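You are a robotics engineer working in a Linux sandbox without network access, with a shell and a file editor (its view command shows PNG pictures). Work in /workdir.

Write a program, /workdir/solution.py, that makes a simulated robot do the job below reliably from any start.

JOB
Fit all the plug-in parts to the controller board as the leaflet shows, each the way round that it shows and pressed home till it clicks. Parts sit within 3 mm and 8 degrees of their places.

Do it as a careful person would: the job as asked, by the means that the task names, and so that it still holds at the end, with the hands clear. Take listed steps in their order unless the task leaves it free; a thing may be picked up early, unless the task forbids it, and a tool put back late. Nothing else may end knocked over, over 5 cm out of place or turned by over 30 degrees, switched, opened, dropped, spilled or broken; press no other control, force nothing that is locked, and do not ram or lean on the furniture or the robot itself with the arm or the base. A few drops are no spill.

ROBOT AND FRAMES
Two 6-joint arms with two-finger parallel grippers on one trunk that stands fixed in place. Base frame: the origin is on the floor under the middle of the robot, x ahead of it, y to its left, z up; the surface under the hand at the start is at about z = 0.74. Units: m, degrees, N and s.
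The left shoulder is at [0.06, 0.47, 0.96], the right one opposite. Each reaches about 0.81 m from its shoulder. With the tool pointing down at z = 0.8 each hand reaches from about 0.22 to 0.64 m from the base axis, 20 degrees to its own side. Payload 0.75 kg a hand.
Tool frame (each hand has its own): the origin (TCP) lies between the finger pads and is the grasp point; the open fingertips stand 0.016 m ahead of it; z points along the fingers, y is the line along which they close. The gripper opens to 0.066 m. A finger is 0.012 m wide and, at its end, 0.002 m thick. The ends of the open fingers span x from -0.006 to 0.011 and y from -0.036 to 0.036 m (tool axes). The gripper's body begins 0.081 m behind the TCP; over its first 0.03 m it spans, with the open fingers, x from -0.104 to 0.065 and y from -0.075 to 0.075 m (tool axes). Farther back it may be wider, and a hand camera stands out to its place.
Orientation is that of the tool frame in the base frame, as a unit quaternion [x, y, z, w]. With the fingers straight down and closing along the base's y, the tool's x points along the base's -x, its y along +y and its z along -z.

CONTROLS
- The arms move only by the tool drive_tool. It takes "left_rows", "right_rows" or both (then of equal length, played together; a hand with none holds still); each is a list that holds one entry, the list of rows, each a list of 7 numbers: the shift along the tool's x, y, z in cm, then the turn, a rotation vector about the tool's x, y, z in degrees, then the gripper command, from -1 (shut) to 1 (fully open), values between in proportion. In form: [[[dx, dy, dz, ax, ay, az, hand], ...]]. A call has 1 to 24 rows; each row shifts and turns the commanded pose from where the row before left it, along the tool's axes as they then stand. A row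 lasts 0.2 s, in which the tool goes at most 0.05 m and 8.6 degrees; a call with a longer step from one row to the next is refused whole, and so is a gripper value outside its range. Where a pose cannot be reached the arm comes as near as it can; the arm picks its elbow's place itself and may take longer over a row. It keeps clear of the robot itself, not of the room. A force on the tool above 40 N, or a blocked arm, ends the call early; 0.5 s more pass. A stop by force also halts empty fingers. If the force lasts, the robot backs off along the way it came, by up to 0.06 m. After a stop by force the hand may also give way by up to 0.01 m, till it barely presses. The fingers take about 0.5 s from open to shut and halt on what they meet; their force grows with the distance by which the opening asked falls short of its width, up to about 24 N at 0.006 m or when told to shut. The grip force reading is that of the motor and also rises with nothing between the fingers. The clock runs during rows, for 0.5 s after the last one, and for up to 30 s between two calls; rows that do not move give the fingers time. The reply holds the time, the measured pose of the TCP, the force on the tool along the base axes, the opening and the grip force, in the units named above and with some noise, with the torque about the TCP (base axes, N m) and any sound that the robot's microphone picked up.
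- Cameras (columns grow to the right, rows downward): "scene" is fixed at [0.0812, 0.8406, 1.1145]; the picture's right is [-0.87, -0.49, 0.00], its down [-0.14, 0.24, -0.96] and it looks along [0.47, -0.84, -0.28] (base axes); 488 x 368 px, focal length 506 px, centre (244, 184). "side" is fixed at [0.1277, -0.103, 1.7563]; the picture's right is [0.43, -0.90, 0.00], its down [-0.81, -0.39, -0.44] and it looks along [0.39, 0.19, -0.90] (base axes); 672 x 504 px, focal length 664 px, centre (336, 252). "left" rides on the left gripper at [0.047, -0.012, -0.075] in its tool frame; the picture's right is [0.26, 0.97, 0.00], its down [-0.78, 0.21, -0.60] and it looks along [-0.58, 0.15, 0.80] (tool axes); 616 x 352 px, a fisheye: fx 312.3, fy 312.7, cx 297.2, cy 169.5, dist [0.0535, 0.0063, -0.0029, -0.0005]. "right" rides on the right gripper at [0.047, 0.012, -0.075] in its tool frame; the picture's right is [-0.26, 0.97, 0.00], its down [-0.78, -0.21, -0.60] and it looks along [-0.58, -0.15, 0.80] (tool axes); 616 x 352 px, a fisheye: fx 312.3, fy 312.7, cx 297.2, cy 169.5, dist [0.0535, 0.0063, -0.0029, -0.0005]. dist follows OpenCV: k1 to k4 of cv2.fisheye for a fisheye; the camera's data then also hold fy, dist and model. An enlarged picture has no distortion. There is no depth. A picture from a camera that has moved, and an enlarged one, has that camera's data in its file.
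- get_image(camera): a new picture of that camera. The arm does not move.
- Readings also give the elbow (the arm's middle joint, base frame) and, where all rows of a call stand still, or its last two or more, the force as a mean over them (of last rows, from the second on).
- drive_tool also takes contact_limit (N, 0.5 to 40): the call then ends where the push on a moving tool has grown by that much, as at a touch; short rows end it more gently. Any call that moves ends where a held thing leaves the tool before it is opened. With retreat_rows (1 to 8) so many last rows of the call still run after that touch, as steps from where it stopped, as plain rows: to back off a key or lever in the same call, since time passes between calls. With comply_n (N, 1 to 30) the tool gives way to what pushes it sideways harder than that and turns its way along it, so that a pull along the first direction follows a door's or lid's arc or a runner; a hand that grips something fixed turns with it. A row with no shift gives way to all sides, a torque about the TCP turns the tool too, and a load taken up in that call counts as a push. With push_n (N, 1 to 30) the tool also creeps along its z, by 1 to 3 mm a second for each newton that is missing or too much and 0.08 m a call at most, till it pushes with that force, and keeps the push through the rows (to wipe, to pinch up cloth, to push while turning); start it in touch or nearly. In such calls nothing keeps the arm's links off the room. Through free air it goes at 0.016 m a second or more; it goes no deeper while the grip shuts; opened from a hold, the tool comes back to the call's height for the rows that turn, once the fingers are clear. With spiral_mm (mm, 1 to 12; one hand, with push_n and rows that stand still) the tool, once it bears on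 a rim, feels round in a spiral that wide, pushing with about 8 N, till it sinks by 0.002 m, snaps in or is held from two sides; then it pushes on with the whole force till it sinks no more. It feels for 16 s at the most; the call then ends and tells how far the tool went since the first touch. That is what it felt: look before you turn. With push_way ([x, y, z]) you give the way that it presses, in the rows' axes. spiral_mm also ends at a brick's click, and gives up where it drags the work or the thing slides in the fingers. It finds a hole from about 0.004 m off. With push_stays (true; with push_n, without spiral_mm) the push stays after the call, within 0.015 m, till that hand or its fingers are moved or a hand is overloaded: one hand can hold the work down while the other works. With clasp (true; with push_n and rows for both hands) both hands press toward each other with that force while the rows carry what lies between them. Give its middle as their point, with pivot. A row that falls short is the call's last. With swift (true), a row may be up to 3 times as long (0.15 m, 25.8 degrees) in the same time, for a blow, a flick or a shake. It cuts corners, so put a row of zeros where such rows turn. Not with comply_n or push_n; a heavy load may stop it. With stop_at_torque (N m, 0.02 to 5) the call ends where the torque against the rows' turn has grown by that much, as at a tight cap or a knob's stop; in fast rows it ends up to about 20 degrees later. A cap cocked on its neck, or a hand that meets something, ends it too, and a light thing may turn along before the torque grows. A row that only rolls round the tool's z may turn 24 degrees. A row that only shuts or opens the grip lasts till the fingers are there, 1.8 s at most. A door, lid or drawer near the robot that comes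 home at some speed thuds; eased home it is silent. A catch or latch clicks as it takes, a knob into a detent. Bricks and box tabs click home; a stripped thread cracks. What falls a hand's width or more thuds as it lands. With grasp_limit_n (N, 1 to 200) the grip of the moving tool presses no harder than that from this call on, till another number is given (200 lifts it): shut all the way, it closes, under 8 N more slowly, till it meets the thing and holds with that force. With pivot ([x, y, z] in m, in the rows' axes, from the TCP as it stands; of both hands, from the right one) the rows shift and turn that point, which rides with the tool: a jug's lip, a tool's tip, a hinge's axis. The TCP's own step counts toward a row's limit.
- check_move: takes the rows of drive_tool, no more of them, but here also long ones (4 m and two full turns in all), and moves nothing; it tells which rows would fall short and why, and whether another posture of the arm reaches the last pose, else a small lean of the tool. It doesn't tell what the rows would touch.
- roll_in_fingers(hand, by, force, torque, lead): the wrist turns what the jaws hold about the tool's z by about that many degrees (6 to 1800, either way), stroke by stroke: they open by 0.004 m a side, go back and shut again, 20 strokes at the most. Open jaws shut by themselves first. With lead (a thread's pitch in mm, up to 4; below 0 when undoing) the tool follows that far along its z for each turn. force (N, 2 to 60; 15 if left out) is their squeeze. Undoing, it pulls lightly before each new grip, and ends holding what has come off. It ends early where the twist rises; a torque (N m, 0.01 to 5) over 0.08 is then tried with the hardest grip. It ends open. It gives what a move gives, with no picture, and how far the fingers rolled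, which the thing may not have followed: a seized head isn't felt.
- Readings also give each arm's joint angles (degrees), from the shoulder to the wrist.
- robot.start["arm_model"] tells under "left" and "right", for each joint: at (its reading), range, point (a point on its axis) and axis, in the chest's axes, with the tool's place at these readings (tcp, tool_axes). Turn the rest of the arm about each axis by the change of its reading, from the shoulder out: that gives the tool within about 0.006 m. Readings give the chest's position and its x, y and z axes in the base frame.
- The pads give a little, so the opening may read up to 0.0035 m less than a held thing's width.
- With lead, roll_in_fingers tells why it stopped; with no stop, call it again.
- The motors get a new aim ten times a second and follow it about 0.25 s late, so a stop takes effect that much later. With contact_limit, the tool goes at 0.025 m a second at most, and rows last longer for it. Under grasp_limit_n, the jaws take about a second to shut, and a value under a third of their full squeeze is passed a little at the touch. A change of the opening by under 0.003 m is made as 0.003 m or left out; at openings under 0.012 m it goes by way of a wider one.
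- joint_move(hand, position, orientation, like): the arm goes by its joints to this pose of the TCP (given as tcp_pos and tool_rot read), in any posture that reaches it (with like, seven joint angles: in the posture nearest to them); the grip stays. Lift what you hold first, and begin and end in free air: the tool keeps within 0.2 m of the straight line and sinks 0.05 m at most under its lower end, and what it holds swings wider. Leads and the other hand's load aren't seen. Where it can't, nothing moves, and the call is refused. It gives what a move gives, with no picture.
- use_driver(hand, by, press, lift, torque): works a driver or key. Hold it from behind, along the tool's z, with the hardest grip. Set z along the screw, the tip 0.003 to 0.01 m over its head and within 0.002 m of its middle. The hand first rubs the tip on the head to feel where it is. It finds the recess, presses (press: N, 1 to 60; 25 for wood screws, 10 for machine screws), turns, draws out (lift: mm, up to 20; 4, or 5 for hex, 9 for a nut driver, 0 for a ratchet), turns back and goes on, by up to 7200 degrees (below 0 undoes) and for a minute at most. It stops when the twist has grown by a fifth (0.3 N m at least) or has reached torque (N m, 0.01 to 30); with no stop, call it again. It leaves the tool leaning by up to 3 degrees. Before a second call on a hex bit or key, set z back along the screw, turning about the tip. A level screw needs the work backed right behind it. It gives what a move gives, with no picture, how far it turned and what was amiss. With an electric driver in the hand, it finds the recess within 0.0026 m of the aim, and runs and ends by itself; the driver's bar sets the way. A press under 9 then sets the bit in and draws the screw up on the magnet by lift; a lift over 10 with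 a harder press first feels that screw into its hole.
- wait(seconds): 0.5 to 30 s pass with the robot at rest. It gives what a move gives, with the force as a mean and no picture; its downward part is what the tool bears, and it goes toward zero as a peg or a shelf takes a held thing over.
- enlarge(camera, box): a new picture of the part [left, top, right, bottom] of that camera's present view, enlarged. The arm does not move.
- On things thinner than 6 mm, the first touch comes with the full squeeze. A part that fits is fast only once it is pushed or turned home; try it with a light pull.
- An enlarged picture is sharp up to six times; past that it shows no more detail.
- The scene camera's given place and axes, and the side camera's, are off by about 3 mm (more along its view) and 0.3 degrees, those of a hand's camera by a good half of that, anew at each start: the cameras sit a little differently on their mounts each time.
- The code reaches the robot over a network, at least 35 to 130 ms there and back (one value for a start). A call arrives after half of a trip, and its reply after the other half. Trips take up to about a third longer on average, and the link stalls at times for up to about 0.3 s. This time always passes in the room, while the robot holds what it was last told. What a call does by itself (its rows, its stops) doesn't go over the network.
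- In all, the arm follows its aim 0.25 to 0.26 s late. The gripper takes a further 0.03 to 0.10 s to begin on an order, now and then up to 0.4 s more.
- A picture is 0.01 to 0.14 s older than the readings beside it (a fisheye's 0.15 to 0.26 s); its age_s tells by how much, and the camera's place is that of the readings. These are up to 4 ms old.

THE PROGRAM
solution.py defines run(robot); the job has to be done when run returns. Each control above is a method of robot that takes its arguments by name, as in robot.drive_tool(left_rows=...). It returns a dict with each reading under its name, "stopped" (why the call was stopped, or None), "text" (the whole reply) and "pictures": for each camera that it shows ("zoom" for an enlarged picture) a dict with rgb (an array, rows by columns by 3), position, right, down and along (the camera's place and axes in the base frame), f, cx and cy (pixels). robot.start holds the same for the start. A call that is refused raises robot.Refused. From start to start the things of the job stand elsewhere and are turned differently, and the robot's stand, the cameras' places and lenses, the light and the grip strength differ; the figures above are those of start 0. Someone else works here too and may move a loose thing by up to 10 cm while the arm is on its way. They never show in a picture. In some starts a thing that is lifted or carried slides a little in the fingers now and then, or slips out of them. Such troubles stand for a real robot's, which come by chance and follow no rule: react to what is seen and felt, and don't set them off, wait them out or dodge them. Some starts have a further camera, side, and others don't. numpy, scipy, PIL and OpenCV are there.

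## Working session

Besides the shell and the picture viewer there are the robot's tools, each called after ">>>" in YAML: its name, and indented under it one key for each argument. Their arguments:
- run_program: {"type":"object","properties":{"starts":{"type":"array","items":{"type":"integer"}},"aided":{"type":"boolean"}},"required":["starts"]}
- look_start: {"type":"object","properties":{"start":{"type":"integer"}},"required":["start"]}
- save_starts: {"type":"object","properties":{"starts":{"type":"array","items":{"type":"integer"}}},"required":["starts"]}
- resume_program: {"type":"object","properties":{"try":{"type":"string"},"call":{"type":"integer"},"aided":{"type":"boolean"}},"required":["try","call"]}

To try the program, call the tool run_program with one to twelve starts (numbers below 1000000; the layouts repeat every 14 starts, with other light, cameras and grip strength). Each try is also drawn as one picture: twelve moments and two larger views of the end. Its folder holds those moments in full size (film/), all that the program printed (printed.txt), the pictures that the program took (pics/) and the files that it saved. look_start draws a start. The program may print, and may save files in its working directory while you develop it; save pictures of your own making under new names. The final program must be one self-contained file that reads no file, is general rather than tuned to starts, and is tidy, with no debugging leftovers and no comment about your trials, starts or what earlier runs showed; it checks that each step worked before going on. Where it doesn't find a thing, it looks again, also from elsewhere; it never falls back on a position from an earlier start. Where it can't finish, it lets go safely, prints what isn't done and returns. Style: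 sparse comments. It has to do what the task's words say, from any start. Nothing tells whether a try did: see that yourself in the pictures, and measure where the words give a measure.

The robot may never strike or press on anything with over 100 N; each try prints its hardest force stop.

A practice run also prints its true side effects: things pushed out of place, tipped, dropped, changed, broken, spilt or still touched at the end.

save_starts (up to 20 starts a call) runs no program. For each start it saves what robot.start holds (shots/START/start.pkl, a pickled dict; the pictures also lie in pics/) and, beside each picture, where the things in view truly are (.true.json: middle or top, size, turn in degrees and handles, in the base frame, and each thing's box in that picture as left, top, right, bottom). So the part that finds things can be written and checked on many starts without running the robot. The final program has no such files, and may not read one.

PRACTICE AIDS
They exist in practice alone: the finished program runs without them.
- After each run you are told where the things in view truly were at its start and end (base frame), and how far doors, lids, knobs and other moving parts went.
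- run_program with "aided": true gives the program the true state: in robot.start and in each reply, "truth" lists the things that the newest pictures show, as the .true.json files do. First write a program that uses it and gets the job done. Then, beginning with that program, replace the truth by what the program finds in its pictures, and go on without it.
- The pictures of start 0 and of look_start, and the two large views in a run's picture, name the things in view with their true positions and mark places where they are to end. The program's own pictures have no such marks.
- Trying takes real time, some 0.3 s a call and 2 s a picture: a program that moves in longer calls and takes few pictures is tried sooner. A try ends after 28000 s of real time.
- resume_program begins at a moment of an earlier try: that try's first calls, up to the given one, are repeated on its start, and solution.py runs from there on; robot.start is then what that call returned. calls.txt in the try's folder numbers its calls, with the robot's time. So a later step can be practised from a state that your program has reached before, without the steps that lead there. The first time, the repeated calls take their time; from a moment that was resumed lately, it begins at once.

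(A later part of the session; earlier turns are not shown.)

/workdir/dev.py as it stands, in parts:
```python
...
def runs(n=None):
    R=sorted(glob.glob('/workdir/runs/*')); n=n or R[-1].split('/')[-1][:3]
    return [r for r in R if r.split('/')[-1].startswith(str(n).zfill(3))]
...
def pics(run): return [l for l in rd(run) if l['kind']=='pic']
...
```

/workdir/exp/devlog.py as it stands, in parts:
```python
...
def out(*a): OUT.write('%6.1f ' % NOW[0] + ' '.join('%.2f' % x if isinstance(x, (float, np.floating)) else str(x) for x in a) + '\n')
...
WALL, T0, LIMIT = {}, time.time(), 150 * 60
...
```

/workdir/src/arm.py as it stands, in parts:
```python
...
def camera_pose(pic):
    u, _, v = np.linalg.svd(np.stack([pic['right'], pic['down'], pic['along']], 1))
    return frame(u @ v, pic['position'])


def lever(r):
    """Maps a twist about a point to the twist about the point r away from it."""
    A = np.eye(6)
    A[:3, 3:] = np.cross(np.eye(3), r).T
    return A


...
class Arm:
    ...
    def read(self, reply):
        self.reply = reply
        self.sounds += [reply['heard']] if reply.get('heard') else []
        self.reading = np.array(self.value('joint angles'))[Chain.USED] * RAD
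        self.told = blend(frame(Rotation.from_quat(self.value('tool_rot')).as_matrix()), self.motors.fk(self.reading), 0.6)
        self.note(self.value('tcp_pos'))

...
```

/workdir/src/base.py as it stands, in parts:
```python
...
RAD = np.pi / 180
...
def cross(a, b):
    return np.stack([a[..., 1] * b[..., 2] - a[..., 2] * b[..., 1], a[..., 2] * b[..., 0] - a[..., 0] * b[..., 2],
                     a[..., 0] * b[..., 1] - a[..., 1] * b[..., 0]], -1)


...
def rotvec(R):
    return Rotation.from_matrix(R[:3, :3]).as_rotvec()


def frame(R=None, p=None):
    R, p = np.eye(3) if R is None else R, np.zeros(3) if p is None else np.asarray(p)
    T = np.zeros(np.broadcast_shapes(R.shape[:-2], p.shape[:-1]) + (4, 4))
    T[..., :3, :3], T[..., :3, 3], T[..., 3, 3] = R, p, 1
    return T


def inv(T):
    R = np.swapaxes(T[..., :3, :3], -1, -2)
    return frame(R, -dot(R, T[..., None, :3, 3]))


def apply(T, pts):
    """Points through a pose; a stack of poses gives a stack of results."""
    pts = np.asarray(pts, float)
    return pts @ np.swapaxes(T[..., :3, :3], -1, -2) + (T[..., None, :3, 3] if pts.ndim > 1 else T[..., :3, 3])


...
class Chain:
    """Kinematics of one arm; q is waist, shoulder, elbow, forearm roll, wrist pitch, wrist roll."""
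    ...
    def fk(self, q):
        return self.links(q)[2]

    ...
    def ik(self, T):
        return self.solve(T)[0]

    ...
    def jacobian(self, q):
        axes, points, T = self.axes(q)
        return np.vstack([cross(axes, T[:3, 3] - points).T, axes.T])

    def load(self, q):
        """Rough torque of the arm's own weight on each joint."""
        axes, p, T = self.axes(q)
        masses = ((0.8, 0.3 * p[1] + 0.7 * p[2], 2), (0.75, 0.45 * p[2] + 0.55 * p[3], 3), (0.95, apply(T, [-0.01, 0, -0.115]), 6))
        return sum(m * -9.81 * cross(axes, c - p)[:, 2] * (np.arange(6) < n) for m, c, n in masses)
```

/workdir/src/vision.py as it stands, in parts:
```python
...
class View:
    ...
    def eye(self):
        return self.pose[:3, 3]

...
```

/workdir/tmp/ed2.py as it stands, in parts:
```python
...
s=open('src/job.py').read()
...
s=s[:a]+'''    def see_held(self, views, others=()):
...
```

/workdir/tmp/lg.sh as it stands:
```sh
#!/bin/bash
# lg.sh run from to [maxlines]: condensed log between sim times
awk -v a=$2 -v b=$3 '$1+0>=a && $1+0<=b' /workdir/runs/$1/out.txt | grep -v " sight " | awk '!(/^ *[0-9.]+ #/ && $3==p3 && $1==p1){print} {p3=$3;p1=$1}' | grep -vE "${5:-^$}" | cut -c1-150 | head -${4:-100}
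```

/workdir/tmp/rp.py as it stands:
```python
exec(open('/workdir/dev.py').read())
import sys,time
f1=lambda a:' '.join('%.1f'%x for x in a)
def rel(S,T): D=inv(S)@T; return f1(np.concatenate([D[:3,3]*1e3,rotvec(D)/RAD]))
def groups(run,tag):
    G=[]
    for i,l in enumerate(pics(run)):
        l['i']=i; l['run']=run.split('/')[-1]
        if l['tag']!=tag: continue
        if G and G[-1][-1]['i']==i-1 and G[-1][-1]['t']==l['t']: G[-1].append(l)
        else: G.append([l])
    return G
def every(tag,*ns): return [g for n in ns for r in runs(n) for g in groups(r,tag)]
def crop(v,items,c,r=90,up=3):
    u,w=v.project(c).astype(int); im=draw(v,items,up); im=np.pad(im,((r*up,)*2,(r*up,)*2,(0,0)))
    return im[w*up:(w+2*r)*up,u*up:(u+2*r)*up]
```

>>> run_program:
  starts: [301,300,298,303,305,295]

```text
start 301: the program ran to its end; ended at 4936 s after 3364 calls; force stops 0; side effects: none; picture: runs/031_start301/film.png
truly, at the start (base frame, m): controller board middle [0.559, 0.03, 0.772], turned -90.0 degrees; red driver module middle [0.658, 0.39, 0.759], turned 28.0 degrees; heat sink middle [0.593, 0.383, 0.76], turned -84.0 degrees; green terminal plug middle [0.422, 0.42, 0.75], turned -179.0 degrees; purple driver module middle [0.518, 0.274, 0.759], turned -160.0 degrees; heat sink middle [0.545, 0.348, 0.76], turned 107.0 degrees; green terminal plug middle [0.45, 0.336, 0.758], turned 109.0 degrees; blue driver module middle [0.612, 0.253, 0.759], turned 22.0 degrees; heat sink middle [0.559, 0.218, 0.76], turned -162.0 degrees; green terminal plug middle [0.423, 0.281, 0.758], turned -30.0 degrees; yellow driver module middle [0.632, 0.19, 0.759], turned -90.0 degrees; heat sink middle [0.68, 0.141, 0.76], turned -48.0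 degrees; green terminal plug middle [0.447, 0.045, 0.758], turned -31.0 degrees; teal processor module middle [0.621, -0.176, 0.759], turned 83.0 degrees; white regulator module middle [0.623, -0.376, 0.749], turned 44.0 degrees; orange relay middle [0.672, 0.108, 0.76], turned -173.0 degrees
truly, at the end (base frame, m): controller board middle [0.559, 0.031, 0.772], turned -90.0 degrees; red driver module middle [0.565, 0.111, 0.784], turned -89.0 degrees; heat sink middle [0.563, 0.111, 0.797], turned -89.0 degrees; green terminal plug middle [0.346, 0.005, 0.751], turned 88.0 degrees; purple driver module middle [0.565, 0.07, 0.784], turned -90.0 degrees; heat sink middle [0.563, 0.07, 0.797], turned 89.0 degrees; green terminal plug middle [0.612, 0.111, 0.788], turned 90.0 degrees; blue driver module middle [0.565, 0.031, 0.784], turned -89.0 degrees; heat sink middle [0.559, 0.218, 0.76], turned -162.0 degrees; green terminal plug middle [0.612, 0.071, 0.788], turned 90.0 degrees; yellow driver module middle [0.565, -0.009, 0.784], turned -90.0 degrees; heat sink middle [0.68, 0.141, 0.76], turned -48.0 degrees; green terminal plug middle [0.612, 0.031, 0.787], turned 89.0 degrees; teal processor module middle [0.516, 0.097, 0.784], turned -90.0 degrees; white regulator module middle [0.623, -0.376, 0.749], turned 44.0 degrees; orange relay middle [0.673, 0.108, 0.76], turned -173.0 degrees
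Not done: heat sink (dev: not found)
Not done: heat sink (dev: not found)
Not done: regulator (dev: not found)
Not done: blue fuse (the fingers did not get to it)
Not done: relay (no way to take it)
Not done: plug (not begun)
Not done: knob (dev: not found)

start 300: the program ran to its end; ended at 1988 s after 1280 calls; force stops 0; side effects: cb sink3 is still touched; picture: runs/031_start300/film.png
truly, at the start (base frame, m): controller board middle [0.503, 0.009, 0.772], turned 148.0 degrees; red driver module middle [0.565, 0.285, 0.759], turned -152.0 degrees; heat sink middle [0.561, 0.385, 0.76], turned 134.0 degrees; green terminal plug middle [0.475, 0.186, 0.758], turned -64.0 degrees; purple driver module middle [0.625, 0.265, 0.759], turned -104.0 degrees; heat sink middle [0.668, 0.425, 0.747], turned 105.0 degrees; green terminal plug middle [0.44, 0.255, 0.758], turned 68.0 degrees; blue driver module middle [0.529, 0.179, 0.759], turned -136.0 degrees; heat sink middle [0.59, 0.181, 0.76], turned 61.0 degrees; green terminal plug middle [0.493, 0.33, 0.758], turned -166.0 degrees; yellow driver module middle [0.516, 0.228, 0.759], turned -115.0 degrees; heat sink middle [0.676, 0.254, 0.76], turned -147.0 degrees; green terminal plug middle [0.389, 0.363, 0.751], turned 80.0 degrees; teal processor module middle [0.671, -0.152, 0.759], turned -177.0 degrees; white regulator module middle [0.532, -0.21, 0.761], turned 21.0 degrees; orange relay middle [0.557, -0.152, 0.76], turned 57.0 degrees
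truly, at the end (base frame, m): controller board middle [0.504, 0.009, 0.772], turned 148.0 degrees; red driver module middle [0.569, -0.038, 0.784], turned 147.0 degrees; heat sink middle [0.536, -0.015, 0.797], turned 149.0 degrees; green terminal plug middle [0.476, 0.186, 0.758], turned -64.0 degrees; purple driver module middle [0.535, -0.017, 0.784], turned 148.0 degrees; heat sink middle [0.668, 0.425, 0.747], turned 105.0 degrees; green terminal plug middle [0.44, 0.255, 0.758], turned 68.0 degrees; blue driver module middle [0.464, -0.107, 0.765], turned 71.0 degrees; heat sink middle [0.57, -0.036, 0.797], turned -32.0 degrees; green terminal plug middle [0.493, 0.33, 0.758], turned -166.0 degrees; yellow driver module middle [0.467, 0.026, 0.784], turned 148.0 degrees; heat sink middle [0.471, -0.11, 0.776], turned 71.0 degrees; green terminal plug middle [0.389, 0.363, 0.751], turned 80.0 degrees; teal processor module middle [0.671, -0.152, 0.759], turned -177.0 degrees; white regulator module middle [0.533, -0.21, 0.761], turned 21.0 degrees; orange relay middle [0.558, -0.151, 0.76], turned 57.0 degrees
Stopped: it could not be put down
Not done: heat sink (it could not be put down)
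Not done: heat sink (not begun)
Not done: processor (not begun)
Not done: regulator (not begun)
Not done: red fuse (not begun)
Not done: blue fuse (not begun)
Not done: relay (not begun)
Not done: plug (not begun)
Not done: plug (not begun)
Not done: plug (not begun)
Not done: plug (not begun)
Not done: knob (not begun)

start 298: the program ran to its end; ended at 5045 s after 3121 calls; force stops 0; side effects: none; picture: runs/031_start298/film.png
truly, at the start (base frame, m): controller board middle [0.576, 0.007, 0.772], turned -176.0 degrees; red driver module middle [0.64, 0.38, 0.759], turned 158.0 degrees; heat sink middle [0.594, 0.297, 0.76], turned 157.0 degrees; green terminal plug middle [0.448, 0.317, 0.758], turned 68.0 degrees; purple driver module middle [0.52, 0.34, 0.759], turned -111.0 degrees; heat sink middle [0.546, 0.255, 0.76], turned -127.0 degrees; green terminal plug middle [0.438, 0.147, 0.758], turned 21.0 degrees; blue driver module middle [0.637, 0.22, 0.759], turned 26.0 degrees; heat sink middle [0.515, 0.232, 0.76], turned 167.0 degrees; green terminal plug middle [0.482, 0.18, 0.758], turned 71.0 degrees; yellow driver module middle [0.674, 0.149, 0.759], turned -16.0 degrees; heat sink middle [0.613, 0.174, 0.76], turned -108.0 degrees; green terminal plug middle [0.437, -0.122, 0.758], turned -148.0 degrees; teal processor module middle [0.605, -0.141, 0.759], turned 18.0 degrees; white regulator module middle [0.52, -0.26, 0.761], turned 121.0 degrees; orange relay middle [0.526, -0.131, 0.76], turned 158.0 degrees
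truly, at the end (base frame, m): controller board middle [0.576, 0.008, 0.772], turned -175.0 degrees; red driver module middle [0.656, 0.011, 0.79], turned -175.0 degrees; heat sink middle [0.594, 0.297, 0.76], turned 157.0 degrees; green terminal plug middle [0.448, 0.316, 0.758], turned 68.0 degrees; purple driver module middle [0.616, 0.005, 0.784], turned -176.0 degrees; heat sink middle [0.536, 0.001, 0.797], turned -175.0 degrees; green terminal plug middle [0.363, 0.023, 0.751], turned 54.0 degrees; blue driver module middle [0.576, 0.002, 0.784], turned -175.0 degrees; heat sink middle [0.466, 0.222, 0.76], turned 60.0 degrees; green terminal plug middle [0.711, 0.02, 0.746], turned -90.0 degrees; yellow driver module middle [0.536, -0.001, 0.784], turned -176.0 degrees; heat sink middle [0.576, 0.004, 0.797], turned -175.0 degrees; green terminal plug middle [0.62, -0.042, 0.788], turned 4.0 degrees; teal processor module middle [0.638, 0.056, 0.784], turned -175.0 degrees; white regulator module middle [0.574, 0.051, 0.786], turned -174.0 degrees; orange relay middle [0.488, 0.044, 0.793], turned -177.0 degrees

start 303: the program ran to its end; ended at 4689 s after 3036 calls; force stops 0; side effects: none; picture: runs/031_start303/film.png
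truly, at the start (base frame, m): controller board middle [0.576, 0.049, 0.772], turned -178.0 degrees; red driver module middle [0.575, 0.305, 0.759], turned 111.0 degrees; heat sink middle [0.666, 0.384, 0.76], turned 178.0 degrees; green terminal plug middle [0.466, 0.27, 0.758], turned 155.0 degrees; purple driver module middle [0.626, 0.376, 0.759], turned 102.0 degrees; heat sink middle [0.514, 0.256, 0.76], turned -130.0 degrees; green terminal plug middle [0.348, 0.356, 0.746], turned -147.0 degrees; blue driver module middle [0.586, -0.084, 0.759], turned -174.0 degrees; heat sink middle [0.649, 0.192, 0.76], turned 0.0 degrees; green terminal plug middle [0.425, 0.238, 0.758], turned -165.0 degrees; yellow driver module middle [0.602, 0.176, 0.759], turned 73.0 degrees; heat sink middle [0.606, 0.239, 0.76], turned -170.0 degrees; green terminal plug middle [0.435, 0.319, 0.758], turned 171.0 degrees; teal processor module middle [0.56, -0.151, 0.759], turned 6.0 degrees; white regulator module middle [0.721, -0.21, 0.749], turned 171.0 degrees; orange relay middle [0.502, -0.12, 0.76], turned 133.0 degrees
truly, at the end (base frame, m): controller board middle [0.575, 0.052, 0.772], turned -176.0 degrees; red driver module middle [0.655, 0.051, 0.784], turned -177.0 degrees; heat sink middle [0.46, 0.147, 0.759], turned -84.0 degrees; green terminal plug middle [0.457, -0.104, 0.762], turned -60.0 degrees; purple driver module middle [0.615, 0.048, 0.784], turned -177.0 degrees; heat sink middle [0.575, 0.048, 0.797], turned -176.0 degrees; green terminal plug middle [0.618, 0.001, 0.788], turned 4.0 degrees; blue driver module middle [0.575, 0.046, 0.784], turned -176.0 degrees; heat sink middle [0.615, 0.05, 0.797], turned 2.0 degrees; green terminal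 plug middle [0.425, 0.238, 0.758], turned -165.0 degrees; yellow driver module middle [0.535, 0.043, 0.784], turned -176.0 degrees; heat sink middle [0.535, 0.045, 0.797], turned -176.0 degrees; green terminal plug middle [0.627, -0.076, 0.758], turned -5.0 degrees; teal processor module middle [0.638, 0.099, 0.784], turned -176.0 degrees; white regulator module middle [0.574, 0.095, 0.786], turned -177.0 degrees; orange relay middle [0.488, 0.089, 0.793], turned -175.0 degrees
Not done: heat sink (no straight way for the left arm)
Not done: plug (the left arm was stopped)
Not done: plug (no way to take it)
Not done: plug (no way to take it)

start 305: the program ran to its end; ended at 5401 s after 3907 calls; force stops 0; side effects: none; picture: runs/031_start305/film.png
truly, at the start (base frame, m): controller board middle [0.577, 0.017, 0.772], turned 3.0 degrees; red driver module middle [0.727, 0.352, 0.747], turned -16.0 degrees; heat sink middle [0.693, 0.409, 0.748], turned -93.0 degrees; green terminal plug middle [0.491, 0.256, 0.758], turned -160.0 degrees; purple driver module middle [0.575, 0.396, 0.759], turned 28.0 degrees; heat sink middle [0.507, 0.306, 0.76], turned -167.0 degrees; green terminal plug middle [0.393, 0.388, 0.746], turned 0.0 degrees; blue driver module middle [0.59, 0.205, 0.759], turned -87.0 degrees; heat sink middle [0.515, 0.21, 0.76], turned 54.0 degrees; green terminal plug middle [0.495, 0.157, 0.758], turned 111.0 degrees; yellow driver module middle [0.607, 0.16, 0.759], turned 171.0 degrees; heat sink middle [0.669, 0.166, 0.76], turned -151.0 degrees; green terminal plug middle [0.432, 0.004, 0.758], turned 11.0 degrees; teal processor module middle [0.675, -0.169, 0.759], turned -81.0 degrees; white regulator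 module middle [0.54, -0.27, 0.761], turned -104.0 degrees; orange relay middle [0.615, -0.09, 0.76], turned 169.0 degrees
truly, at the end (base frame, m): controller board middle [0.575, 0.021, 0.772], turned 5.0 degrees; red driver module middle [0.727, 0.352, 0.747], turned -16.0 degrees; heat sink middle [0.693, 0.409, 0.748], turned -93.0 degrees; green terminal plug middle [0.491, 0.256, 0.758], turned -160.0 degrees; purple driver module middle [0.535, 0.023, 0.784], turned 5.0 degrees; heat sink middle [0.615, 0.028, 0.797], turned -177.0 degrees; green terminal plug middle [0.393, 0.388, 0.746], turned 0.0 degrees; blue driver module middle [0.575, 0.026, 0.784], turned 5.0 degrees; heat sink middle [0.575, 0.024, 0.797], turned 5.0 degrees; green terminal plug middle [0.491, 0.067, 0.788], turned 5.0 degrees; yellow driver module middle [0.615, 0.03, 0.784], turned 5.0 degrees; heat sink middle [0.535, 0.021, 0.797], turned -174.0 degrees; green terminal plug middle [0.433, 0.004, 0.758], turned 11.0 degrees; teal processor module middle [0.513, -0.028, 0.784], turned 4.0 degrees; white regulator module middle [0.577, -0.023, 0.786], turned 5.0 degrees; orange relay middle [0.374, 0.014, 0.751], turned 30.0 degrees

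start 295: the program ran to its end; ended at 4288 s after 2730 calls; force stops 0; side effects: none; picture: runs/031_start295/film.png
truly, at the start (base frame, m): controller board middle [0.562, 0.027, 0.772], turned -90.0 degrees; red driver module middle [0.711, 0.335, 0.747], turned -16.0 degrees; heat sink middle [0.65, 0.408, 0.748], turned -34.0 degrees; green terminal plug middle [0.455, 0.256, 0.758], turned -69.0 degrees; purple driver module middle [0.517, 0.366, 0.759], turned -84.0 degrees; heat sink middle [0.529, 0.414, 0.747], turned 78.0 degrees; green terminal plug middle [0.436, 0.006, 0.758], turned 4.0 degrees; blue driver module middle [0.556, 0.249, 0.759], turned 116.0 degrees; heat sink middle [0.515, 0.228, 0.76], turned 152.0 degrees; green terminal plug middle [0.455, 0.337, 0.758], turned -72.0 degrees; yellow driver module middle [0.676, 0.226, 0.759], turned 158.0 degrees; heat sink middle [0.596, 0.251, 0.76], turned -119.0 degrees; green terminal plug middle [0.376, 0.343, 0.746], turned -98.0 degrees; teal processor module middle [0.561, -0.16, 0.759], turned -163.0 degrees; white regulator module middle [0.63, -0.268, 0.761], turned -88.0 degrees; orange relay middle [0.669, -0.151, 0.76], turned -5.0 degrees
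truly, at the end (base frame, m): controller board middle [0.562, 0.027, 0.772], turned -90.0 degrees; red driver module middle [0.569, 0.107, 0.784], turned -89.0 degrees; heat sink middle [0.567, 0.067, 0.797], turned -90.0 degrees; green terminal plug middle [0.453, 0.185, 0.758], turned -27.0 degrees; purple driver module middle [0.569, 0.067, 0.784], turned -90.0 degrees; heat sink middle [0.567, -0.013, 0.797], turned 90.0 degrees; green terminal plug middle [0.616, 0.067, 0.788], turned 90.0 degrees; blue driver module middle [0.568, 0.027, 0.784], turned -90.0 degrees; heat sink middle [0.567, 0.107, 0.797], turned 89.0 degrees; green terminal plug middle [0.363, -0.007, 0.746], turned -174.0 degrees; yellow driver module middle [0.569, -0.013, 0.784], turned -90.0 degrees; heat sink middle [0.566, 0.027, 0.797], turned -91.0 degrees; green terminal plug middle [0.616, 0.107, 0.788], turned 90.0 degrees; teal processor module middle [0.52, 0.094, 0.784], turned -90.0 degrees; white regulator module middle [0.519, 0.029, 0.786], turned -90.0 degrees; orange relay middle [0.67, -0.15, 0.76], turned -5.0 degrees
Not done: red fuse (dev: not found)
Not done: relay (no way to take it)
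Not done: plug (not begun)
Not done: plug (it could not be put down)
```

```bash
cd /workdir; tail -12 tmp/mon.txt | head -0; sed -n 31,36p tmp/mon.txt; cat > tmp/sm.sh <<'E'
#!/bin/bash
# sm.sh NNN: summary per start
for r in /workdir/runs/$1_*; do echo "== ${r##*/} $(grep -E '^ *[0-9.]+ (WALL|END)' $r/out.txt | cut -c8-48 | tr '\n' ' ')"
awk '/SETBACK/{sub(/.*SETBACK /,""); s=s "," substr($0,1,22)} /RESULT/{k=$3; d=($0~/ done /)?"":"FAIL "; match($0,/regrip [0-9]+/); rg=substr($0,RSTART+7,RLENGTH-7); match($0,/pokes [0-9]+/); pk=substr($0,RSTART+6,RLENGTH-6); match($0,/sim [0-9]+/); sm=substr($0,RSTART+4,RLENGTH-4); c=($0~/clicked True/)?"":"nc "; if (d!=""||s!="") printf("\n  %s@%d %s%s%ss r%s p%s%s\n",k,$1,d,c,sm,rg,pk,s); else printf("%s:%s%s%s%s ",k,c,sm,rg>0?"r"rg:"",pk>0?"p"pk:""); s=""} /FELL|thud|Traceback|OVERTIME|UNSEEN/{s=s "," $2 $3 $4} END{print s}' $r/out.txt | grep -v '^$' | cut -c1-${2:-230}; done
E
chmod +x tmp/sm.sh; tmp/sm.sh 031
```

```text
== 031_start295 END cpu 405.30 MB 528 WALL 8499 {'joint_move': (4, 4), 'drive_t 
0:118 1:138p1 2:171r1 3:420r1p1 4:165 5:261p1 6:185p1 
  7@1946 286s r0 p0,joint_move was refused,joint_move was refused
8:149r1 9:147p1 
  10@2880 FAIL nc 637s r0 p1,it does not go in,FELL616.5-55.5,no way to take it,no way to take it,dev: not found
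11:108 
  12@3219 FAIL nc 229s r0 p0,no way to take it,no way to take it,no way to take it,no way to take it,no way to take it,no way to take it
13:83 14:163r1 
  15@3977 FAIL nc 510s r6 p0
  16@4162 FAIL nc 185s r3 p0,it could not be put do,it could not be put do,it could not be put do
17:96 
== 031_start298 WALL 9001 {'joint_move': (14, 11), 'drive 
  0@824 FAIL nc 642s r2 p0,no straight way for th,the left arm was stopp,FELL652.60.2,the fingers did not ge,the left arm was stopp,FELL661.32.0
1:89 2:234r1 3:144r1 
  5@1996 FAIL nc 703s r3 p0,the fingers did not ge,it does not go in,the fingers did not cl
  6@2428 431s r1 p0,the fingers did not ge,the fingers did not ge
7:164p1 
  8@2989 396s r2 p0,the board is not seen 
9:191r1 
  10@3605 424s r0 p1,it does not go in
11:271 12:194 
  13@4710 FAIL nc 639s r3 p0,the fingers did not ge,the right arm was stop,FELL659.6-35.6,no way to take it
  14@5039 328s r3 p0,it could not be put do,it could not be put do
,OVERTIME
== 031_start300 END cpu 134.32 MB 473 WALL 5146 {'joint_move': (4, 3), 'drive_t 
0:115 1:100 2:91 3:71 4:298 
  5@1034 151s r0 p0,it is no longer there,it is no longer there
,it did not come up as ,it does not go in,it does not go in,it could not be put do,it could not be put do
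== 031_start301 END cpu 502.46 MB 524 WALL 7523 {'joint_move': (3, 2), 'drive_t 
0:98 1:97 2:86 3:97 4:232 5:262 
  6@1571 FAIL nc 513s r0 p0,dev: not found
  7@2044 FAIL nc 473s r0 p0,dev: not found
  8@2290 246s r1 p0,the fingers did not ge
  9@2665 FAIL nc 375s r0 p0,dev: not found
10:201r1 
  11@3226 FAIL nc 359s r0 p0,no way to take it,the fingers did not ge,the fingers did not ge,the fingers did not ge,the fingers did not ge,the fingers did not ge
  12@3418 FAIL nc 191s r0 p0,no way to take it,no way to take it,no way to take it,no way to take it,no way to take it,no way to take it
13:78 14:76 
  15@3818 244s r1 p0,the fingers did not cl
  16@4489 FAIL nc 670s r6 p0
  17@4916 FAIL nc 427s r0 p0,it is no longer there,no way to take it,dev: not found
== 031_start303 END cpu 480.86 MB 557 WALL 8069 {'joint_move': (9, 8), 'drive_t 
0:88 1:148r1 2:208r1 3:183r1 
  4@1355 FAIL nc 555s r3 p0,no straight way for th
5:162 6:136 7:95 
  8@2235 486s r2 p0,the board is not seen ,the board is not seen ,it could not be put do
9:204 10:215p1 11:184 12:112 
  13@3783 FAIL nc 832s r4 p0,joint_move was refused,the left arm was stopp,FELL490.2184.4
14:138r1 
  15@4325 FAIL nc 403s r2 p0,the left arm was stopp,FELL575.4-22.3,no way to take it,no way to take it,no way to take it
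  16@4526 FAIL nc 200s r0 p0,no way to take it,no way to take it,no way to take it,no way to take it,no way to take it,no way to take it
17:149r1 
== 031_start305 WALL 9001 {'joint_move': (2, 2), 'drive_t 
  0@1264 FAIL nc 1033s r1 p0,dev: not found
1:86 2:106 3:454 5:95 6:136 7:381p1 8:141 9:137 
  10@3495 FAIL nc 690s r2 p0,the fingers did not ge,the fingers did not ge,the fingers did not ge,the board is not seen 
  11@4240 FAIL nc 745s r3 p0,the fingers did not cl,the fingers did not cl,the fingers did not cl
  12@5120 FAIL nc 879s r4 p0,no straight way for th,it does not go in
  13@5387 266s r2 p0,it could not be put do,it could not be put do
,OVERTIME
```

```bash
cd /workdir && cat tmp/mon.txt | sed -n 61,66p; grep -h WALL runs/031_*/out.txt | cut -c1-130; tmp/lg.sh 031_start300 1034 1500 90 "  down|view|TEXT" | sed -E 's/ to [-0-9. ]+bias/ bias/; s/ rot .*//' | awk '{$1=$1};1' | cut -c1-110
```

```text
4287.6 WALL 8499 {'joint_move': (4, 4), 'drive_tool': (1405, 6321), 'enlarge': (781, 985), 'wait': (538, 634)}
5045.0 WALL 9001 {'joint_move': (14, 11), 'drive_tool': (1775, 6434), 'enlarge': (813, 1173), 'wait': (519, 796)}
1987.8 WALL 5146 {'joint_move': (4, 3), 'drive_tool': (765, 4198), 'enlarge': (312, 484), 'wait': (199, 267)}
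4935.7 WALL 7523 {'joint_move': (3, 2), 'drive_tool': (1354, 4648), 'enlarge': (1174, 1381), 'wait': (833, 767)}
4689.0 WALL 8069 {'joint_move': (9, 8), 'drive_tool': (1568, 5607), 'enlarge': (883, 1063), 'wait': (575, 736)}
5401.2 WALL 9001 {'joint_move': (2, 2), 'drive_tool': (1583, 5473), 'enlarge': (1246, 1545), 'wait': (1076, 1347)}
1034.5 RESULT 5 heat sink done clicked True fail 2 regrip 0 pokes 0 sim 151 wall 1807
1034.5 ===== heat sink cpu 86.88 MB 473
1034.5 spot heat sink 676.0 260.0 759.0 False 0.71 0.62 0.59 0.51 0.41 0.14
1053.5 #100 part left heat sink 0.70 0.87 402 0
1053.5 pick left 1.6 right inf
1053.5 grasp left 14.00 tilt 36.02 in part 36.00 up -0.0 -0.0 1.0 q 29.4 63.9 46.4 -38.4 57.6 -99.4
1066.0 slip left -0.5 -0.3 -0.4
1067.5 slip left -0.5 -0.5 -0.2
1068.9 slip left -0.5 -0.4 -0.2
1070.3 #103 hover left 0.50 0.70 -1.6 0.5 0.3 -0.0 -0.2 -0.0
1077.8 settled 0.31 -0.0 0.1 -0.2 -0.2 0.1 0.1
1080.0 grip 14.00 12.90
1082.2 #104 held left 0.65 0.87 46 -2.7 0.6 -1.8 1.5 9.1 0.0 w 12.90
1082.2 direct left 0.34
1085.7 insert left tilt 26.90 q 49.7 49.2 64.5 -14.4 41.1 -153.9
1092.2 slip left -0.2 0.8 -1.8
1093.6 slip right -0.4 -0.4 -0.0
1095.3 slip right -0.5 -0.8 -0.1
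1096.7 slip right -0.5 -0.7 0.1
1098.2 #105 held left 0.62 0.87 106 1.1 -0.3 1.1 2.1 -2.8 0.0 w 12.90
1106.5 step 7 bias 0.5 -0.0 miss 1.6 -0.3 1.1 F 1.5 -0.3 7.9
1119.3 step 7 bias 0.1 0.0 miss 2.1 -0.1 0.7 F 2.1 -1.0 10.0
1123.9 step 7 bias 0.1 0.0 miss 1.7 0.0 1.2 F -1.6 1.5 6.1
1132.6 step 7 bias 0.9 -0.0 miss 1.3 -0.3 1.3 F -0.0 0.8 8.3
1134.0 slip right -0.2 1.8 -1.2
1135.7 slip right -0.3 -0.7 0.0
1137.1 slip right -0.4 -0.7 0.0
1138.5 #107 held left 0.66 0.88 129 -0.0 0.2 0.3 0.0 -0.3 -0.1 w 12.90
1138.5 after False -0.8 0.5 1.8 -0.4 0.4 0.2
1160.0 #109 examine left 0.66 0.87 -0.6 -0.1 1.8 -0.3 2.8 0.3
1160.0 poke left tilt 25.00 q 49.1 50.1 60.2 -10.9 46.0 -155.5
1176.2 step 7 bias 0.0 0.0 miss 0.3 -1.3 2.2 F -2.7 0.5 7.5
1177.4 step 11 bias -0.1 0.5 miss 0.8 -1.1 1.5 F 3.8 -0.2 12.6
1178.6 step 15 bias -0.5 1.0 miss -0.4 -1.6 1.3 F 0.9 -0.1 15.3
1179.9 step 19 bias -0.3 1.6 miss 0.4 -1.6 1.3 F -1.8 -0.9 16.8
1181.1 !! left snap
1181.1 step 23 bias -0.5 2.2 miss 0.3 -1.4 -0.0 F 0.3 -1.1 24.9
1197.1 #112 examine left 0.60 0.80 -2.2 0.4 0.0 1.0 7.8 0.7
1197.1 pick left 0.7 right 0.8
1197.1 grasp left 14.00 tilt 27.83 in part 20.00 up -0.1 0.0 1.0 q 49.1 49.3 65.5 -11.9 38.5 -154.4
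1203.0 #115 hover left 0.51 0.76 -0.1 -0.1 -0.0 -0.1 -0.2 0.0
1207.8 settled 0.81 -0.3 0.6 -0.4 0.1 0.0 0.3
1210.0 grip 14.00 12.90
1215.0 SETBACK it did not come up as it should
1226.6 spot heat sink 509.5 6.6 797.1 True 0.62 0.59 0.51 0.41 0.14 0.25
1240.7 #116 part left heat sink 0.44 0.65 195 -11
1240.7 pick left 0.9 right 0.9
1240.7 grasp right 14.00 tilt 37.23 in part 32.00 up -0.3 -0.0 0.9 q 51.1 47.7 70.9 -23.2 27.1 3.1
1259.1 slip right -0.8 0.1 0.2
1260.5 slip right -0.9 -0.0 0.2
1261.9 slip right -0.8 0.1 0.4
1263.3 #119 hover right 0.41 0.57 -0.0 -0.6 0.6 0.0 -0.2 0.0
1270.7 settled 2.04 -1.7 -0.3 -1.0 -0.1 -0.0 -0.1
1272.9 grip 14.00 13.30
1275.1 !! right pop
1275.1 slip right -0.9 -0.1 0.6
1276.5 slip right -0.6 -0.1 0.1
1277.9 slip right -0.4 0.1 0.2
1279.3 #120 held right 0.71 0.92 107 0.2 -0.8 -0.4 -1.0 -0.9 -0.6 w 12.90
1279.3 direct right 0.61
1281.2 insert right tilt 31.52 q 45.7 50.0 63.5 9.8 35.9 -19.8
1289.6 slip right -1.3 -0.4 -1.4
1291.0 slip right -0.8 -0.3 0.2
1292.4 slip right -0.8 -0.1 0.2
1293.8 slip left -0.3 -0.4 -0.4
1295.2 slip left -0.3 -0.0 -0.4
1296.6 #121 held right 0.62 0.81 169 0.3 -1.0 -0.2 -1.3 -0.4 0.5 w 12.90
1309.5 step 7 bias -2.1 -0.0 miss 1.0 -0.0 4.6 F 4.8 -0.1 8.9
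1322.2 step 7 bias -2.2 -0.0 miss 0.5 -0.4 5.2 F 0.1 -0.1 8.3
1330.8 step 7 bias -3.1 0.0 miss 0.4 -0.1 4.7 F 3.8 -0.1 10.2
1343.5 step 7 bias -2.1 0.0 miss 1.1 -0.2 3.9 F 4.3 0.4 11.1
1345.0 slip right -0.6 0.2 0.6
1346.4 slip right -0.6 0.1 0.5
1347.8 slip right -0.5 0.0 0.6
1349.2 slip left -0.8 -1.3 -1.9
1350.6 #123 held right 0.55 0.76 139 -0.2 4.2 1.1 8.4 0.9 0.6 w 12.90
1350.6 after False -0.1 3.2 6.6 7.7 0.6 0.8
1354.8 slip right -0.8 -0.5 0.3
1356.3 slip right -0.8 -0.6 0.2
1357.7 slip right -0.8 -0.5 0.3
1359.1 #125 held right 0.60 0.81 164 -0.0 -2.0 -0.4 -0.8 -0.3 -0.1 w 12.90
1370.0 step 7 bias -1.8 0.0 miss 0.9 -0.3 4.9 F -0.7 0.3 11.6
1371.2 step 7 bias -2.0 -0.0 miss 0.9 -0.3 4.9 F 0.2 0.8 10.5
1372.5 step 7 bias -2.5 -0.2 miss 0.9 -0.3 4.9 F 1.9 0.4 9.4
1373.7 step 7 bias -2.9 -0.2 miss 0.9 -0.4 4.9 F 1.6 -0.3 9.5
1374.9 step 7 bias -3.3 -0.2 miss 0.8 -0.4 4.8 F 4.4 -0.7 10.4
1385.5 step 7 bias -2.3 -0.0 miss 0.8 -0.4 4.5 F 0.4 0.8 10.1
1386.8 step 7 bias -2.4 0.0 miss 0.8 -0.5 4.5 F 1.1 0.2 11.0
1388.0 step 7 bias -2.7 0.1 miss 0.7 -0.4 4.5 F 1.1 0.3 11.1
1389.2 step 7 bias -3.0 0.2 miss 0.7 -0.4 4.4 F 3.6 0.5 9.8
```

```bash
cd /workdir && cat > tmp/e1.py <<'E'
exec(open('/workdir/tmp/rp.py').read())
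for s in (0,1,2,3,4,5,6,7):
    d=pickle.load(open('shots/%d/start.pkl'%s,'rb'))
    o=[]
    for n in ('left','right'):
        p=d['pictures'][n]; T=frame(Rotation.from_quat(d[n+'_tool_rot']).as_matrix(),d[n+'_tcp_pos'])
        o.append(f1(apply(inv(T),p['position'])*1e3)+' | '+' '.join('%.2f'%x for x in rotvec(inv(T)@camera_pose(p))/RAD))
    print(s,o, p.get('age_s'))
print(p['position'],d['right_tcp_pos'],d['right_tool_rot'],p['right'])
E
python3 tmp/e1.py; for r in runs/031_*; do for a in left right; do echo $r $a $(grep " slip $a" $r/out.txt | awk '{n++; s+=sqrt($4^2+$5^2+$6^2)} END{print n, s/(n+1e-9)}') $(grep -cE "#[0-9]+ [a-z]+ $a" $r/out.txt); done; done
```

```text
0 ['47.0 -12.6 -75.3 | -31.23 -23.94 72.36', '46.9 12.5 -74.4 | -25.77 -33.30 100.84'] 0.226
1 ['47.1 -12.5 -75.3 | -31.25 -23.92 72.43', '47.4 12.4 -74.0 | -25.80 -33.34 100.78'] 0.251
2 ['47.2 -12.6 -75.4 | -31.14 -23.90 72.31', '47.3 11.7 -74.6 | -25.71 -33.21 100.76'] 0.21
3 ['47.3 -12.6 -75.2 | -31.31 -23.95 72.50', '47.2 12.1 -74.9 | -25.78 -33.18 100.87'] 0.167
4 ['47.1 -12.3 -75.3 | -31.15 -23.96 72.50', '46.9 12.6 -74.2 | -25.76 -33.35 100.87'] 0.182
5 ['47.1 -12.5 -75.4 | -31.25 -23.91 72.35', '47.2 12.4 -74.2 | -25.71 -33.32 100.76'] 0.203
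6 ['47.0 -12.2 -75.2 | -31.22 -24.03 72.36', '47.3 12.5 -74.7 | -25.80 -33.43 100.70'] 0.175
7 ['47.6 -12.5 -75.1 | -31.15 -24.07 72.34', '47.4 12.8 -74.0 | -25.67 -33.49 100.82'] 0.178
[ 0.3017 -0.0295  1.0372] [0.3482, -0.0434, 0.9628] [-0.004, 1.0, -0.01, -0.007] [ 0.2491  0.9682 -0.0239]
runs/031_start295 left 112 0.886919 208
runs/031_start295 right 426 0.874041 186
runs/031_start298 left 115 1.08435 231
runs/031_start298 right 404 0.992454 191
runs/031_start300 left 44 0.925541 96
runs/031_start300 right 155 0.929653 60
runs/031_start301 left 56 0.851086 255
runs/031_start301 right 777 0.897848 331
runs/031_start303 left 108 0.915036 248
runs/031_start303 right 467 1.07174 217
runs/031_start305 left 382 0.768234 221
runs/031_start305 right 694 1.15129 263
```

```bash
cd /workdir && cat > tmp/e2.py <<'E'
exec(open('/workdir/tmp/rp.py').read())
for r in runs(31):
    P=pics(r); L=open(r+'/out.txt').read().split('\n')
    D={'left':[],'right':[]}; pend={'left':[],'right':[]}
    for s in L:
        w=s.split()
        if len(w)>2 and w[1]=='slip': pend[w[2]].append(np.array(w[3:6],float))
        elif len(w)>3 and w[1][0]=='#':
            a=w[3]; l=P[int(w[1][1:])]
            if len(pend[a])==3: D[a].append(np.r_[l['tool'][:3,:3].T@pend[a][1],pend[a][1],pend[a][2]-pend[a][1],pend[a][0]-pend[a][1]])
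            pend[a]=[]
    for a in D:
        d=np.array(D[a]); print(r[-3:],a[0],len(d),'tool',np.round(d.mean(0)[:3],2),np.round(d.std(0)[:3],2),'base',np.round(d.mean(0)[3:6],2),np.round(d.std(0)[3:6],2),'rep',np.round(d.std(0)[6:9],2),'first',np.round(d.std(0)[9:],2))
E
python3 tmp/e2.py
```

```text
295 l 20 tool [-0.16 -0.37 -0.24] [0.33 0.24 0.2 ] base [ 0.19  0.39 -0.02] [0.34 0.23 0.27] rep [0.08 0.07 0.08] first [0.15 0.51 0.29]
295 r 84 tool [ 0.07 -0.54  0.  ] [0.54 0.36 0.22] base [ 0.22  0.04 -0.27] [0.53 0.53 0.27] rep [0.13 0.15 0.12] first [0.25 0.44 0.4 ]
298 l 17 tool [ 0.17 -0.19 -0.18] [0.25 0.41 0.21] base [ 0.05  0.47 -0.09] [0.17 0.16 0.3 ] rep [0.09 0.08 0.06] first [0.24 0.43 0.81]
298 r 98 tool [ 0.58 -0.31 -0.33] [0.57 0.48 0.21] base [ 0.32 -0.48 -0.29] [0.53 0.52 0.41] rep [0.1  0.12 0.12] first [0.35 0.66 0.6 ]
300 l 6 tool [-0.2   0.12  0.03] [0.41 0.3  0.28] base [-0.33  0.   -0.17] [0.2  0.41 0.22] rep [0.06 0.05 0.06] first [0.13 0.15 0.21]
300 r 41 tool [-0.2   0.33 -0.47] [0.53 0.43 0.21] base [-0.58 -0.36 -0.  ] [0.29 0.49 0.3 ] rep [0.07 0.1  0.12] first [0.47 0.68 0.57]
301 l 5 tool [ 0.16  0.07 -0.19] [0.28 0.44 0.08] base [0.04 0.36 0.18] [0.29 0.16 0.26] rep [0.04 0.06 0.04] first [0.12 0.23 0.08]
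301 r 192 tool [-0.08 -0.44 -0.47] [0.55 0.35 0.2 ] base [0.23 0.2  0.17] [0.47 0.64 0.36] rep [0.11 0.12 0.11] first [0.3  0.4  0.43]
303 l 19 tool [-0.22 -0.08 -0.33] [0.31 0.3  0.22] base [0.21 0.03 0.17] [0.28 0.37 0.32] rep [0.13 0.1  0.09] first [0.39 0.18 0.39]
303 r 109 tool [ 0.68  0.16 -0.56] [0.63 0.56 0.34] base [ 0.27 -0.91 -0.38] [0.45 0.44 0.44] rep [0.11 0.13 0.11] first [0.37 0.92 0.6 ]
305 l 76 tool [-0.23 -0.15 -0.53] [0.29 0.28 0.17] base [-0.12  0.46  0.15] [0.34 0.29 0.3 ] rep [0.13 0.12 0.12] first [0.43 0.68 0.86]
305 r 148 tool [-0.39 -0.28 -0.18] [0.75 0.65 0.35] base [-0.47 -0.07 -0.55] [0.52 0.63 0.4 ] rep [0.12 0.13 0.1 ] first [0.37 0.44 0.47]
```

```bash
cd /workdir && ls runs/011_start0 runs/031_start300 | head -30; head -c 600 runs/031_start300/calls.txt; echo; ls runs/031_start300/pics | head -8; ls runs/031_start300/pics | wc -l; du -sh runs; df -h /workdir | tail -1; python3 - <<'E'
import pickle
L=pickle.load(open('/workdir/runs/011_start0/log.pkl','rb'))
print(len(L)); 
for l in L[:3]: print(type(l), list(l.keys()) if isinstance(l,dict) else l)
E
```

```text
runs/011_start0:
calls.txt
film
film.png
log.pkl
pics
printed.txt
solution.py

runs/031_start300:
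calls.txt
film
film.png
log.pk
out.txt
pics
printed.txt
solution.py
1 1.7 s joint_move
2 3.7 s joint_move
3 7.1 s drive_tool
4 7.4 s enlarge
5 8.6 s wait
6 8.9 s enlarge
7 10.0 s wait
8 10.3 s enlarge
9 11.4 s wait
10 14.9 s drive_tool
11 15.2 s enlarge
12 16.3 s wait
13 16.6 s enlarge
14 17.7 s wait
15 18.0 s enlarge
16 19.1 s wait
17 23.8 s drive_tool
18 24.1 s enlarge
19 25.2 s wait
20 25.5 s enlarge
21 26.6 s wait
22 26.9 s enlarge
23 28.0 s wait
24 31.0 s drive_tool
25 31.3 s enlarge
26 32.4 s wait
27 32.7 s enlarge
28 33.8 s wait
29 34.1 s enlarge
30 35.2 s wait
31 38.9 s drive_tool
32 39.2 s enlarge
33 40.3 s wait
34 40.6 s enlarge
35 41.7 s wait
36 42.
000_left.json
000_left.png
000_right.json
000_right.png
000_scene.json
000_scene.png
000_side.json
000_side.png
632
4.2G	runs
/dev/vda        252G  5.9G   76G   8% /
140
<class 'dict'> ['kind', 'h', 'cmd', 'qc', 'r']
<class 'dict'> ['kind', 'h', 'cmd', 'qc', 'r']
<class 'dict'> ['kind', 'h', 'cmd', 'qc', 'r', 'tag']
```

```bash
cd /workdir && cat > tmp/e3.py <<'E'
exec(open('/workdir/tmp/rp.py').read())
L=pickle.load(open('/workdir/runs/011_start0/log.pkl','rb')); S=pickle.load(open('shots/0/start.pkl','rb'))
print([ (l['kind'],list(l.keys())) for l in L[2:6]])
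for h in ('left','right'):
    C=Chain(S['arm_model'][h],np.array(S['chest position'])); D=[]
    for l in L:
        r=l.get('r')
        if not r or l.get('h')!=h or h+'_tool_rot' not in r: continue
        T=frame(Rotation.from_quat(r[h+'_tool_rot']).as_matrix(),r[h+'_tcp_pos']); q=np.array(r[h+'_joint angles'])[Chain.USED]*RAD
        E=inv(T)@C.fk(q); D.append(np.r_[E[:3,3]*1e3,rotvec(E)/RAD,q/RAD])
    D=np.array(D); print(h,len(D),np.round(D.mean(0)[:6],2),np.round(D.std(0)[:6],2)); print(np.round(D[::6],2))
E
python3 tmp/e3.py; cat runs/031_start300/pics/004*.json | cut -c1-900
```

```text
[('move', ['kind', 'h', 'cmd', 'qc', 'r', 'tag']), ('move', ['kind', 'h', 'cmd', 'qc', 'r', 'tag']), ('move', ['kind', 'h', 'cmd', 'qc', 'r', 'tag']), ('move', ['kind', 'h', 'cmd', 'qc', 'r', 'tag'])]
left 90 [-0.04 -0.05  0.06 -0.01  0.04  0.05] [0.36 0.31 0.29 0.05 0.06 0.06]
[[   0.22   -0.51    0.11   -0.01    0.16   -0.02   42.1    40.9    73.6    -2.9    31.4     4.5 ]
 [   0.5    -0.17    0.41   -0.05    0.09    0.03   42.2    41.3    72.6    -3.3    31.4     4.1 ]
 [  -0.14    0.72    0.03    0.01    0.04   -0.     42.2    42.6    72.9    -2.7    31.5     4.3 ]
 [  -0.73    0.17   -0.29    0.11   -0.03    0.04   43.6    42.8    74.2    -1.3    33.      5.5 ]
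 [  -0.35   -0.01   -0.2    -0.07    0.07    0.     43.7    43.4    74.1    -1.8    32.7     5.4 ]
 [   0.09    0.48    0.15   -0.06    0.05    0.02   42.1    41.8    72.6    -2.5    31.7     3.7 ]
 [  -0.67   -0.27   -0.45    0.01   -0.04    0.11   42.2    41.7    72.6    -2.7    31.9     3.7 ]
 [  -0.03   -0.42    0.46   -0.03    0.06    0.05   38.8    38.1    77.8     8.9    45.     27.8 ]
 [  -0.23   -0.34   -0.23   -0.05   -0.02    0.16   44.6    55.8    33.4    -0.2    88.    -23.8 ]
 [   0.35    0.42    0.09   -0.1     0.06   -0.01   36.7    57.     38.6    -2.8    73.4   -23.7 ]
 [   0.47    0.48    0.28   -0.03    0.01   -0.07   41.3    67.6    18.3     4.3    75.1   -36.1 ]
 [   0.26    0.1     0.38    0.03    0.07    0.01   45.1    39.8    79.5   -33.7    35.     41.7 ]
 [  -0.08   -0.06    0.41   -0.01    0.08    0.01   35.     32.     96.6    51.7    25.4   -58.6 ]
 [   0.27    0.02   -0.02    0.08    0.07    0.1    34.     53.9    47.2    18.7    64.2  -119.5 ]
 [   0.11    0.49   -0.14   -0.08    0.06    0.01   46.6    44.9    60.2    -1.7    57.    -35.8 ]]
right 50 [ 0.03 -0.15 -0.06  0.01  0.03 -0.04] [0.26 0.27 0.33 0.05 0.05 0.07]
[[   0.03   -0.39   -0.1    -0.04    0.1    -0.08   13.2    -9.9   112.9     1.2    77.3    13.2 ]
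 [  -0.34   -0.1    -0.6     0.04   -0.08   -0.03   55.     43.6    70.2   -25.     46.5    21.5 ]
 [   0.32   -0.09    0.22    0.02    0.07   -0.12   47.9    61.2    31.1    -2.6    81.7    93.9 ]
 [  -0.2     0.13   -0.11   -0.07    0.02   -0.14   48.7    38.6    79.2    -4.9    33.     -7.  ]
 [  -0.12   -0.     -0.24    0.12   -0.02    0.01   45.4    45.8    68.7    -8.1    32.9   -13.2 ]
 [   0.55    0.06    0.52    0.03    0.07   -0.09   50.6    33.4    83.8   -12.3    40.1     7.8 ]
 [   0.14   -0.15   -0.02    0.03    0.09   -0.01   34.7    59.7    46.6    48.4    52.1  -140.1 ]
 [  -0.4    -0.45   -0.33   -0.01    0.03   -0.01   48.1    49.3    53.6     1.3    56.8     7.9 ]
 [   0.06   -0.39   -0.3    -0.03    0.08   -0.03   38.9    55.9    37.6    12.5    74.1   -75.2 ]]cat: 'runs/031_start300/pics/004*.json': No such file or directory
```

```bash
cd /workdir && cat > tmp/e2.py <<'E'
exec(open('/workdir/tmp/rp.py').read())
S=pickle.load(open('shots/0/start.pkl','rb'))
for r in runs(31):
    P=pics(r); L=open(r+'/out.txt').read().split('\n')
    D={'left':[],'right':[]}; pend={'left':[],'right':[]}
    for s in L:
        w=s.split()
        if len(w)>2 and w[1]=='slip': pend[w[2]].append(np.array(w[3:6],float))
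        elif len(w)>3 and w[1][0]=='#':
            a=w[3]; l=P[int(w[1][1:])]
            if len(pend[a])==3: D[a].append((l['tool'],(pend[a][1]+pend[a][2])/2))
            pend[a]=[]
    for a in D:
        if len(D[a])<30: continue
        C=Chain(S['arm_model'][a],np.array(S['chest position']))
        y=np.concatenate([d for T,d in D[a]])
        for name,f in (('tool+base',lambda T:np.c_[T[:3,:3],np.eye(3)]),('tool+joint',lambda T:np.c_[T[:3,:3],(lever(T[:3,:3]@[.047,0,-.075])@C.jacobian(C.ik(T)))[:3]]),
                       ('all',lambda T:np.c_[T[:3,:3],np.eye(3),np.cross(np.eye(3),T[:3,3]-[.5,0,.8]).T,np.cross(np.eye(3),T[:3,:3]@[.047,0,-.075]).T])):
            A=np.concatenate([f(T) for T,d in D[a]]); x=np.linalg.lstsq(A,y,rcond=1e-4)[0]
            print(r[-3:],a[0],len(D[a]),name,np.round(x,2),'res %.2f'%(y-A@x).std())
E
python3 tmp/e2.py
```

```text
295 r 84 tool+base [ 0.17 -0.54 -0.88  0.21  0.28 -1.  ] res 0.20
295 r 84 tool+joint [ 0.15 -0.57 -0.54  0.02  1.52 -0.41  0.84 -1.81 -0.03] res 0.23
295 r 84 all [ 0.16 -0.54 -0.87  0.29  0.28 -1.   -0.29  0.29 -0.26  0.3  -1.14  0.15] res 0.19
298 r 98 tool+base [ 0.51 -0.27 -1.23  0.23  0.3  -1.08] res 0.19
298 r 98 tool+joint [ 0.47 -0.3  -0.99  0.15  2.33 -1.37 -0.39 -1.57 -0.01] res 0.19
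298 r 98 all [ 0.5  -0.3  -1.23  0.24  0.28 -1.09 -0.16  0.09 -0.07 -0.09  0.61 -0.95] res 0.18
300 r 41 tool+base [-0.35  0.   -1.16 -0.35  0.09 -0.93] res 0.16
300 r 41 tool+joint [-0.4  -0.01 -0.98  0.35  0.47  1.8   0.82 -1.12 -0.  ] res 0.18
300 r 41 all [-0.32 -0.01 -1.17 -0.43  0.12 -0.96  0.42 -0.   -0.34 -0.53  1.64  0.4 ] res 0.15
301 r 192 tool+base [ 0.34 -0.32 -1.66  0.35  0.31 -1.33] res 0.16
301 r 192 tool+joint [ 0.27 -0.32 -1.24  0.05  1.91 -0.36  0.55 -2.97 -0.02] res 0.20
301 r 192 all [ 0.34 -0.3  -1.66  0.33  0.34 -1.32  0.03 -0.15  0.15  0.29  0.09  0.04] res 0.16
303 r 109 tool+base [ 0.42  0.1  -1.27  0.42 -0.02 -1.07] res 0.16
303 r 109 tool+joint [ 0.4   0.   -1.12 -0.53  2.47 -1.26  0.7  -1.01  0.  ] res 0.18
303 r 109 all [ 0.42  0.16 -1.27  0.37  0.   -1.03  0.07 -0.27  0.14  0.28 -0.63  1.54] res 0.16
305 l 76 tool+base [-0.19 -0.16 -0.56 -0.08  0.19 -0.2 ] res 0.19
305 l 76 tool+joint [-0.17 -0.17 -0.6  -0.11  0.1   0.48 -0.93  0.13  0.01] res 0.19
305 l 76 all [-0.18 -0.12 -0.56 -0.16  0.16 -0.22  0.08  0.15  0.11 -0.44  1.48 -0.19] res 0.18
305 r 148 tool+base [-0.22 -0.32 -1.21 -0.29  0.35 -1.37] res 0.17
305 r 148 tool+joint [-0.25 -0.34 -0.92  0.72  1.44  1.13  0.26 -2.13 -0.02] res 0.23
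305 r 148 all [-0.22 -0.34 -1.2  -0.3   0.34 -1.38 -0.   -0.15 -0.03 -0.05  0.75 -0.61] res 0.17
```

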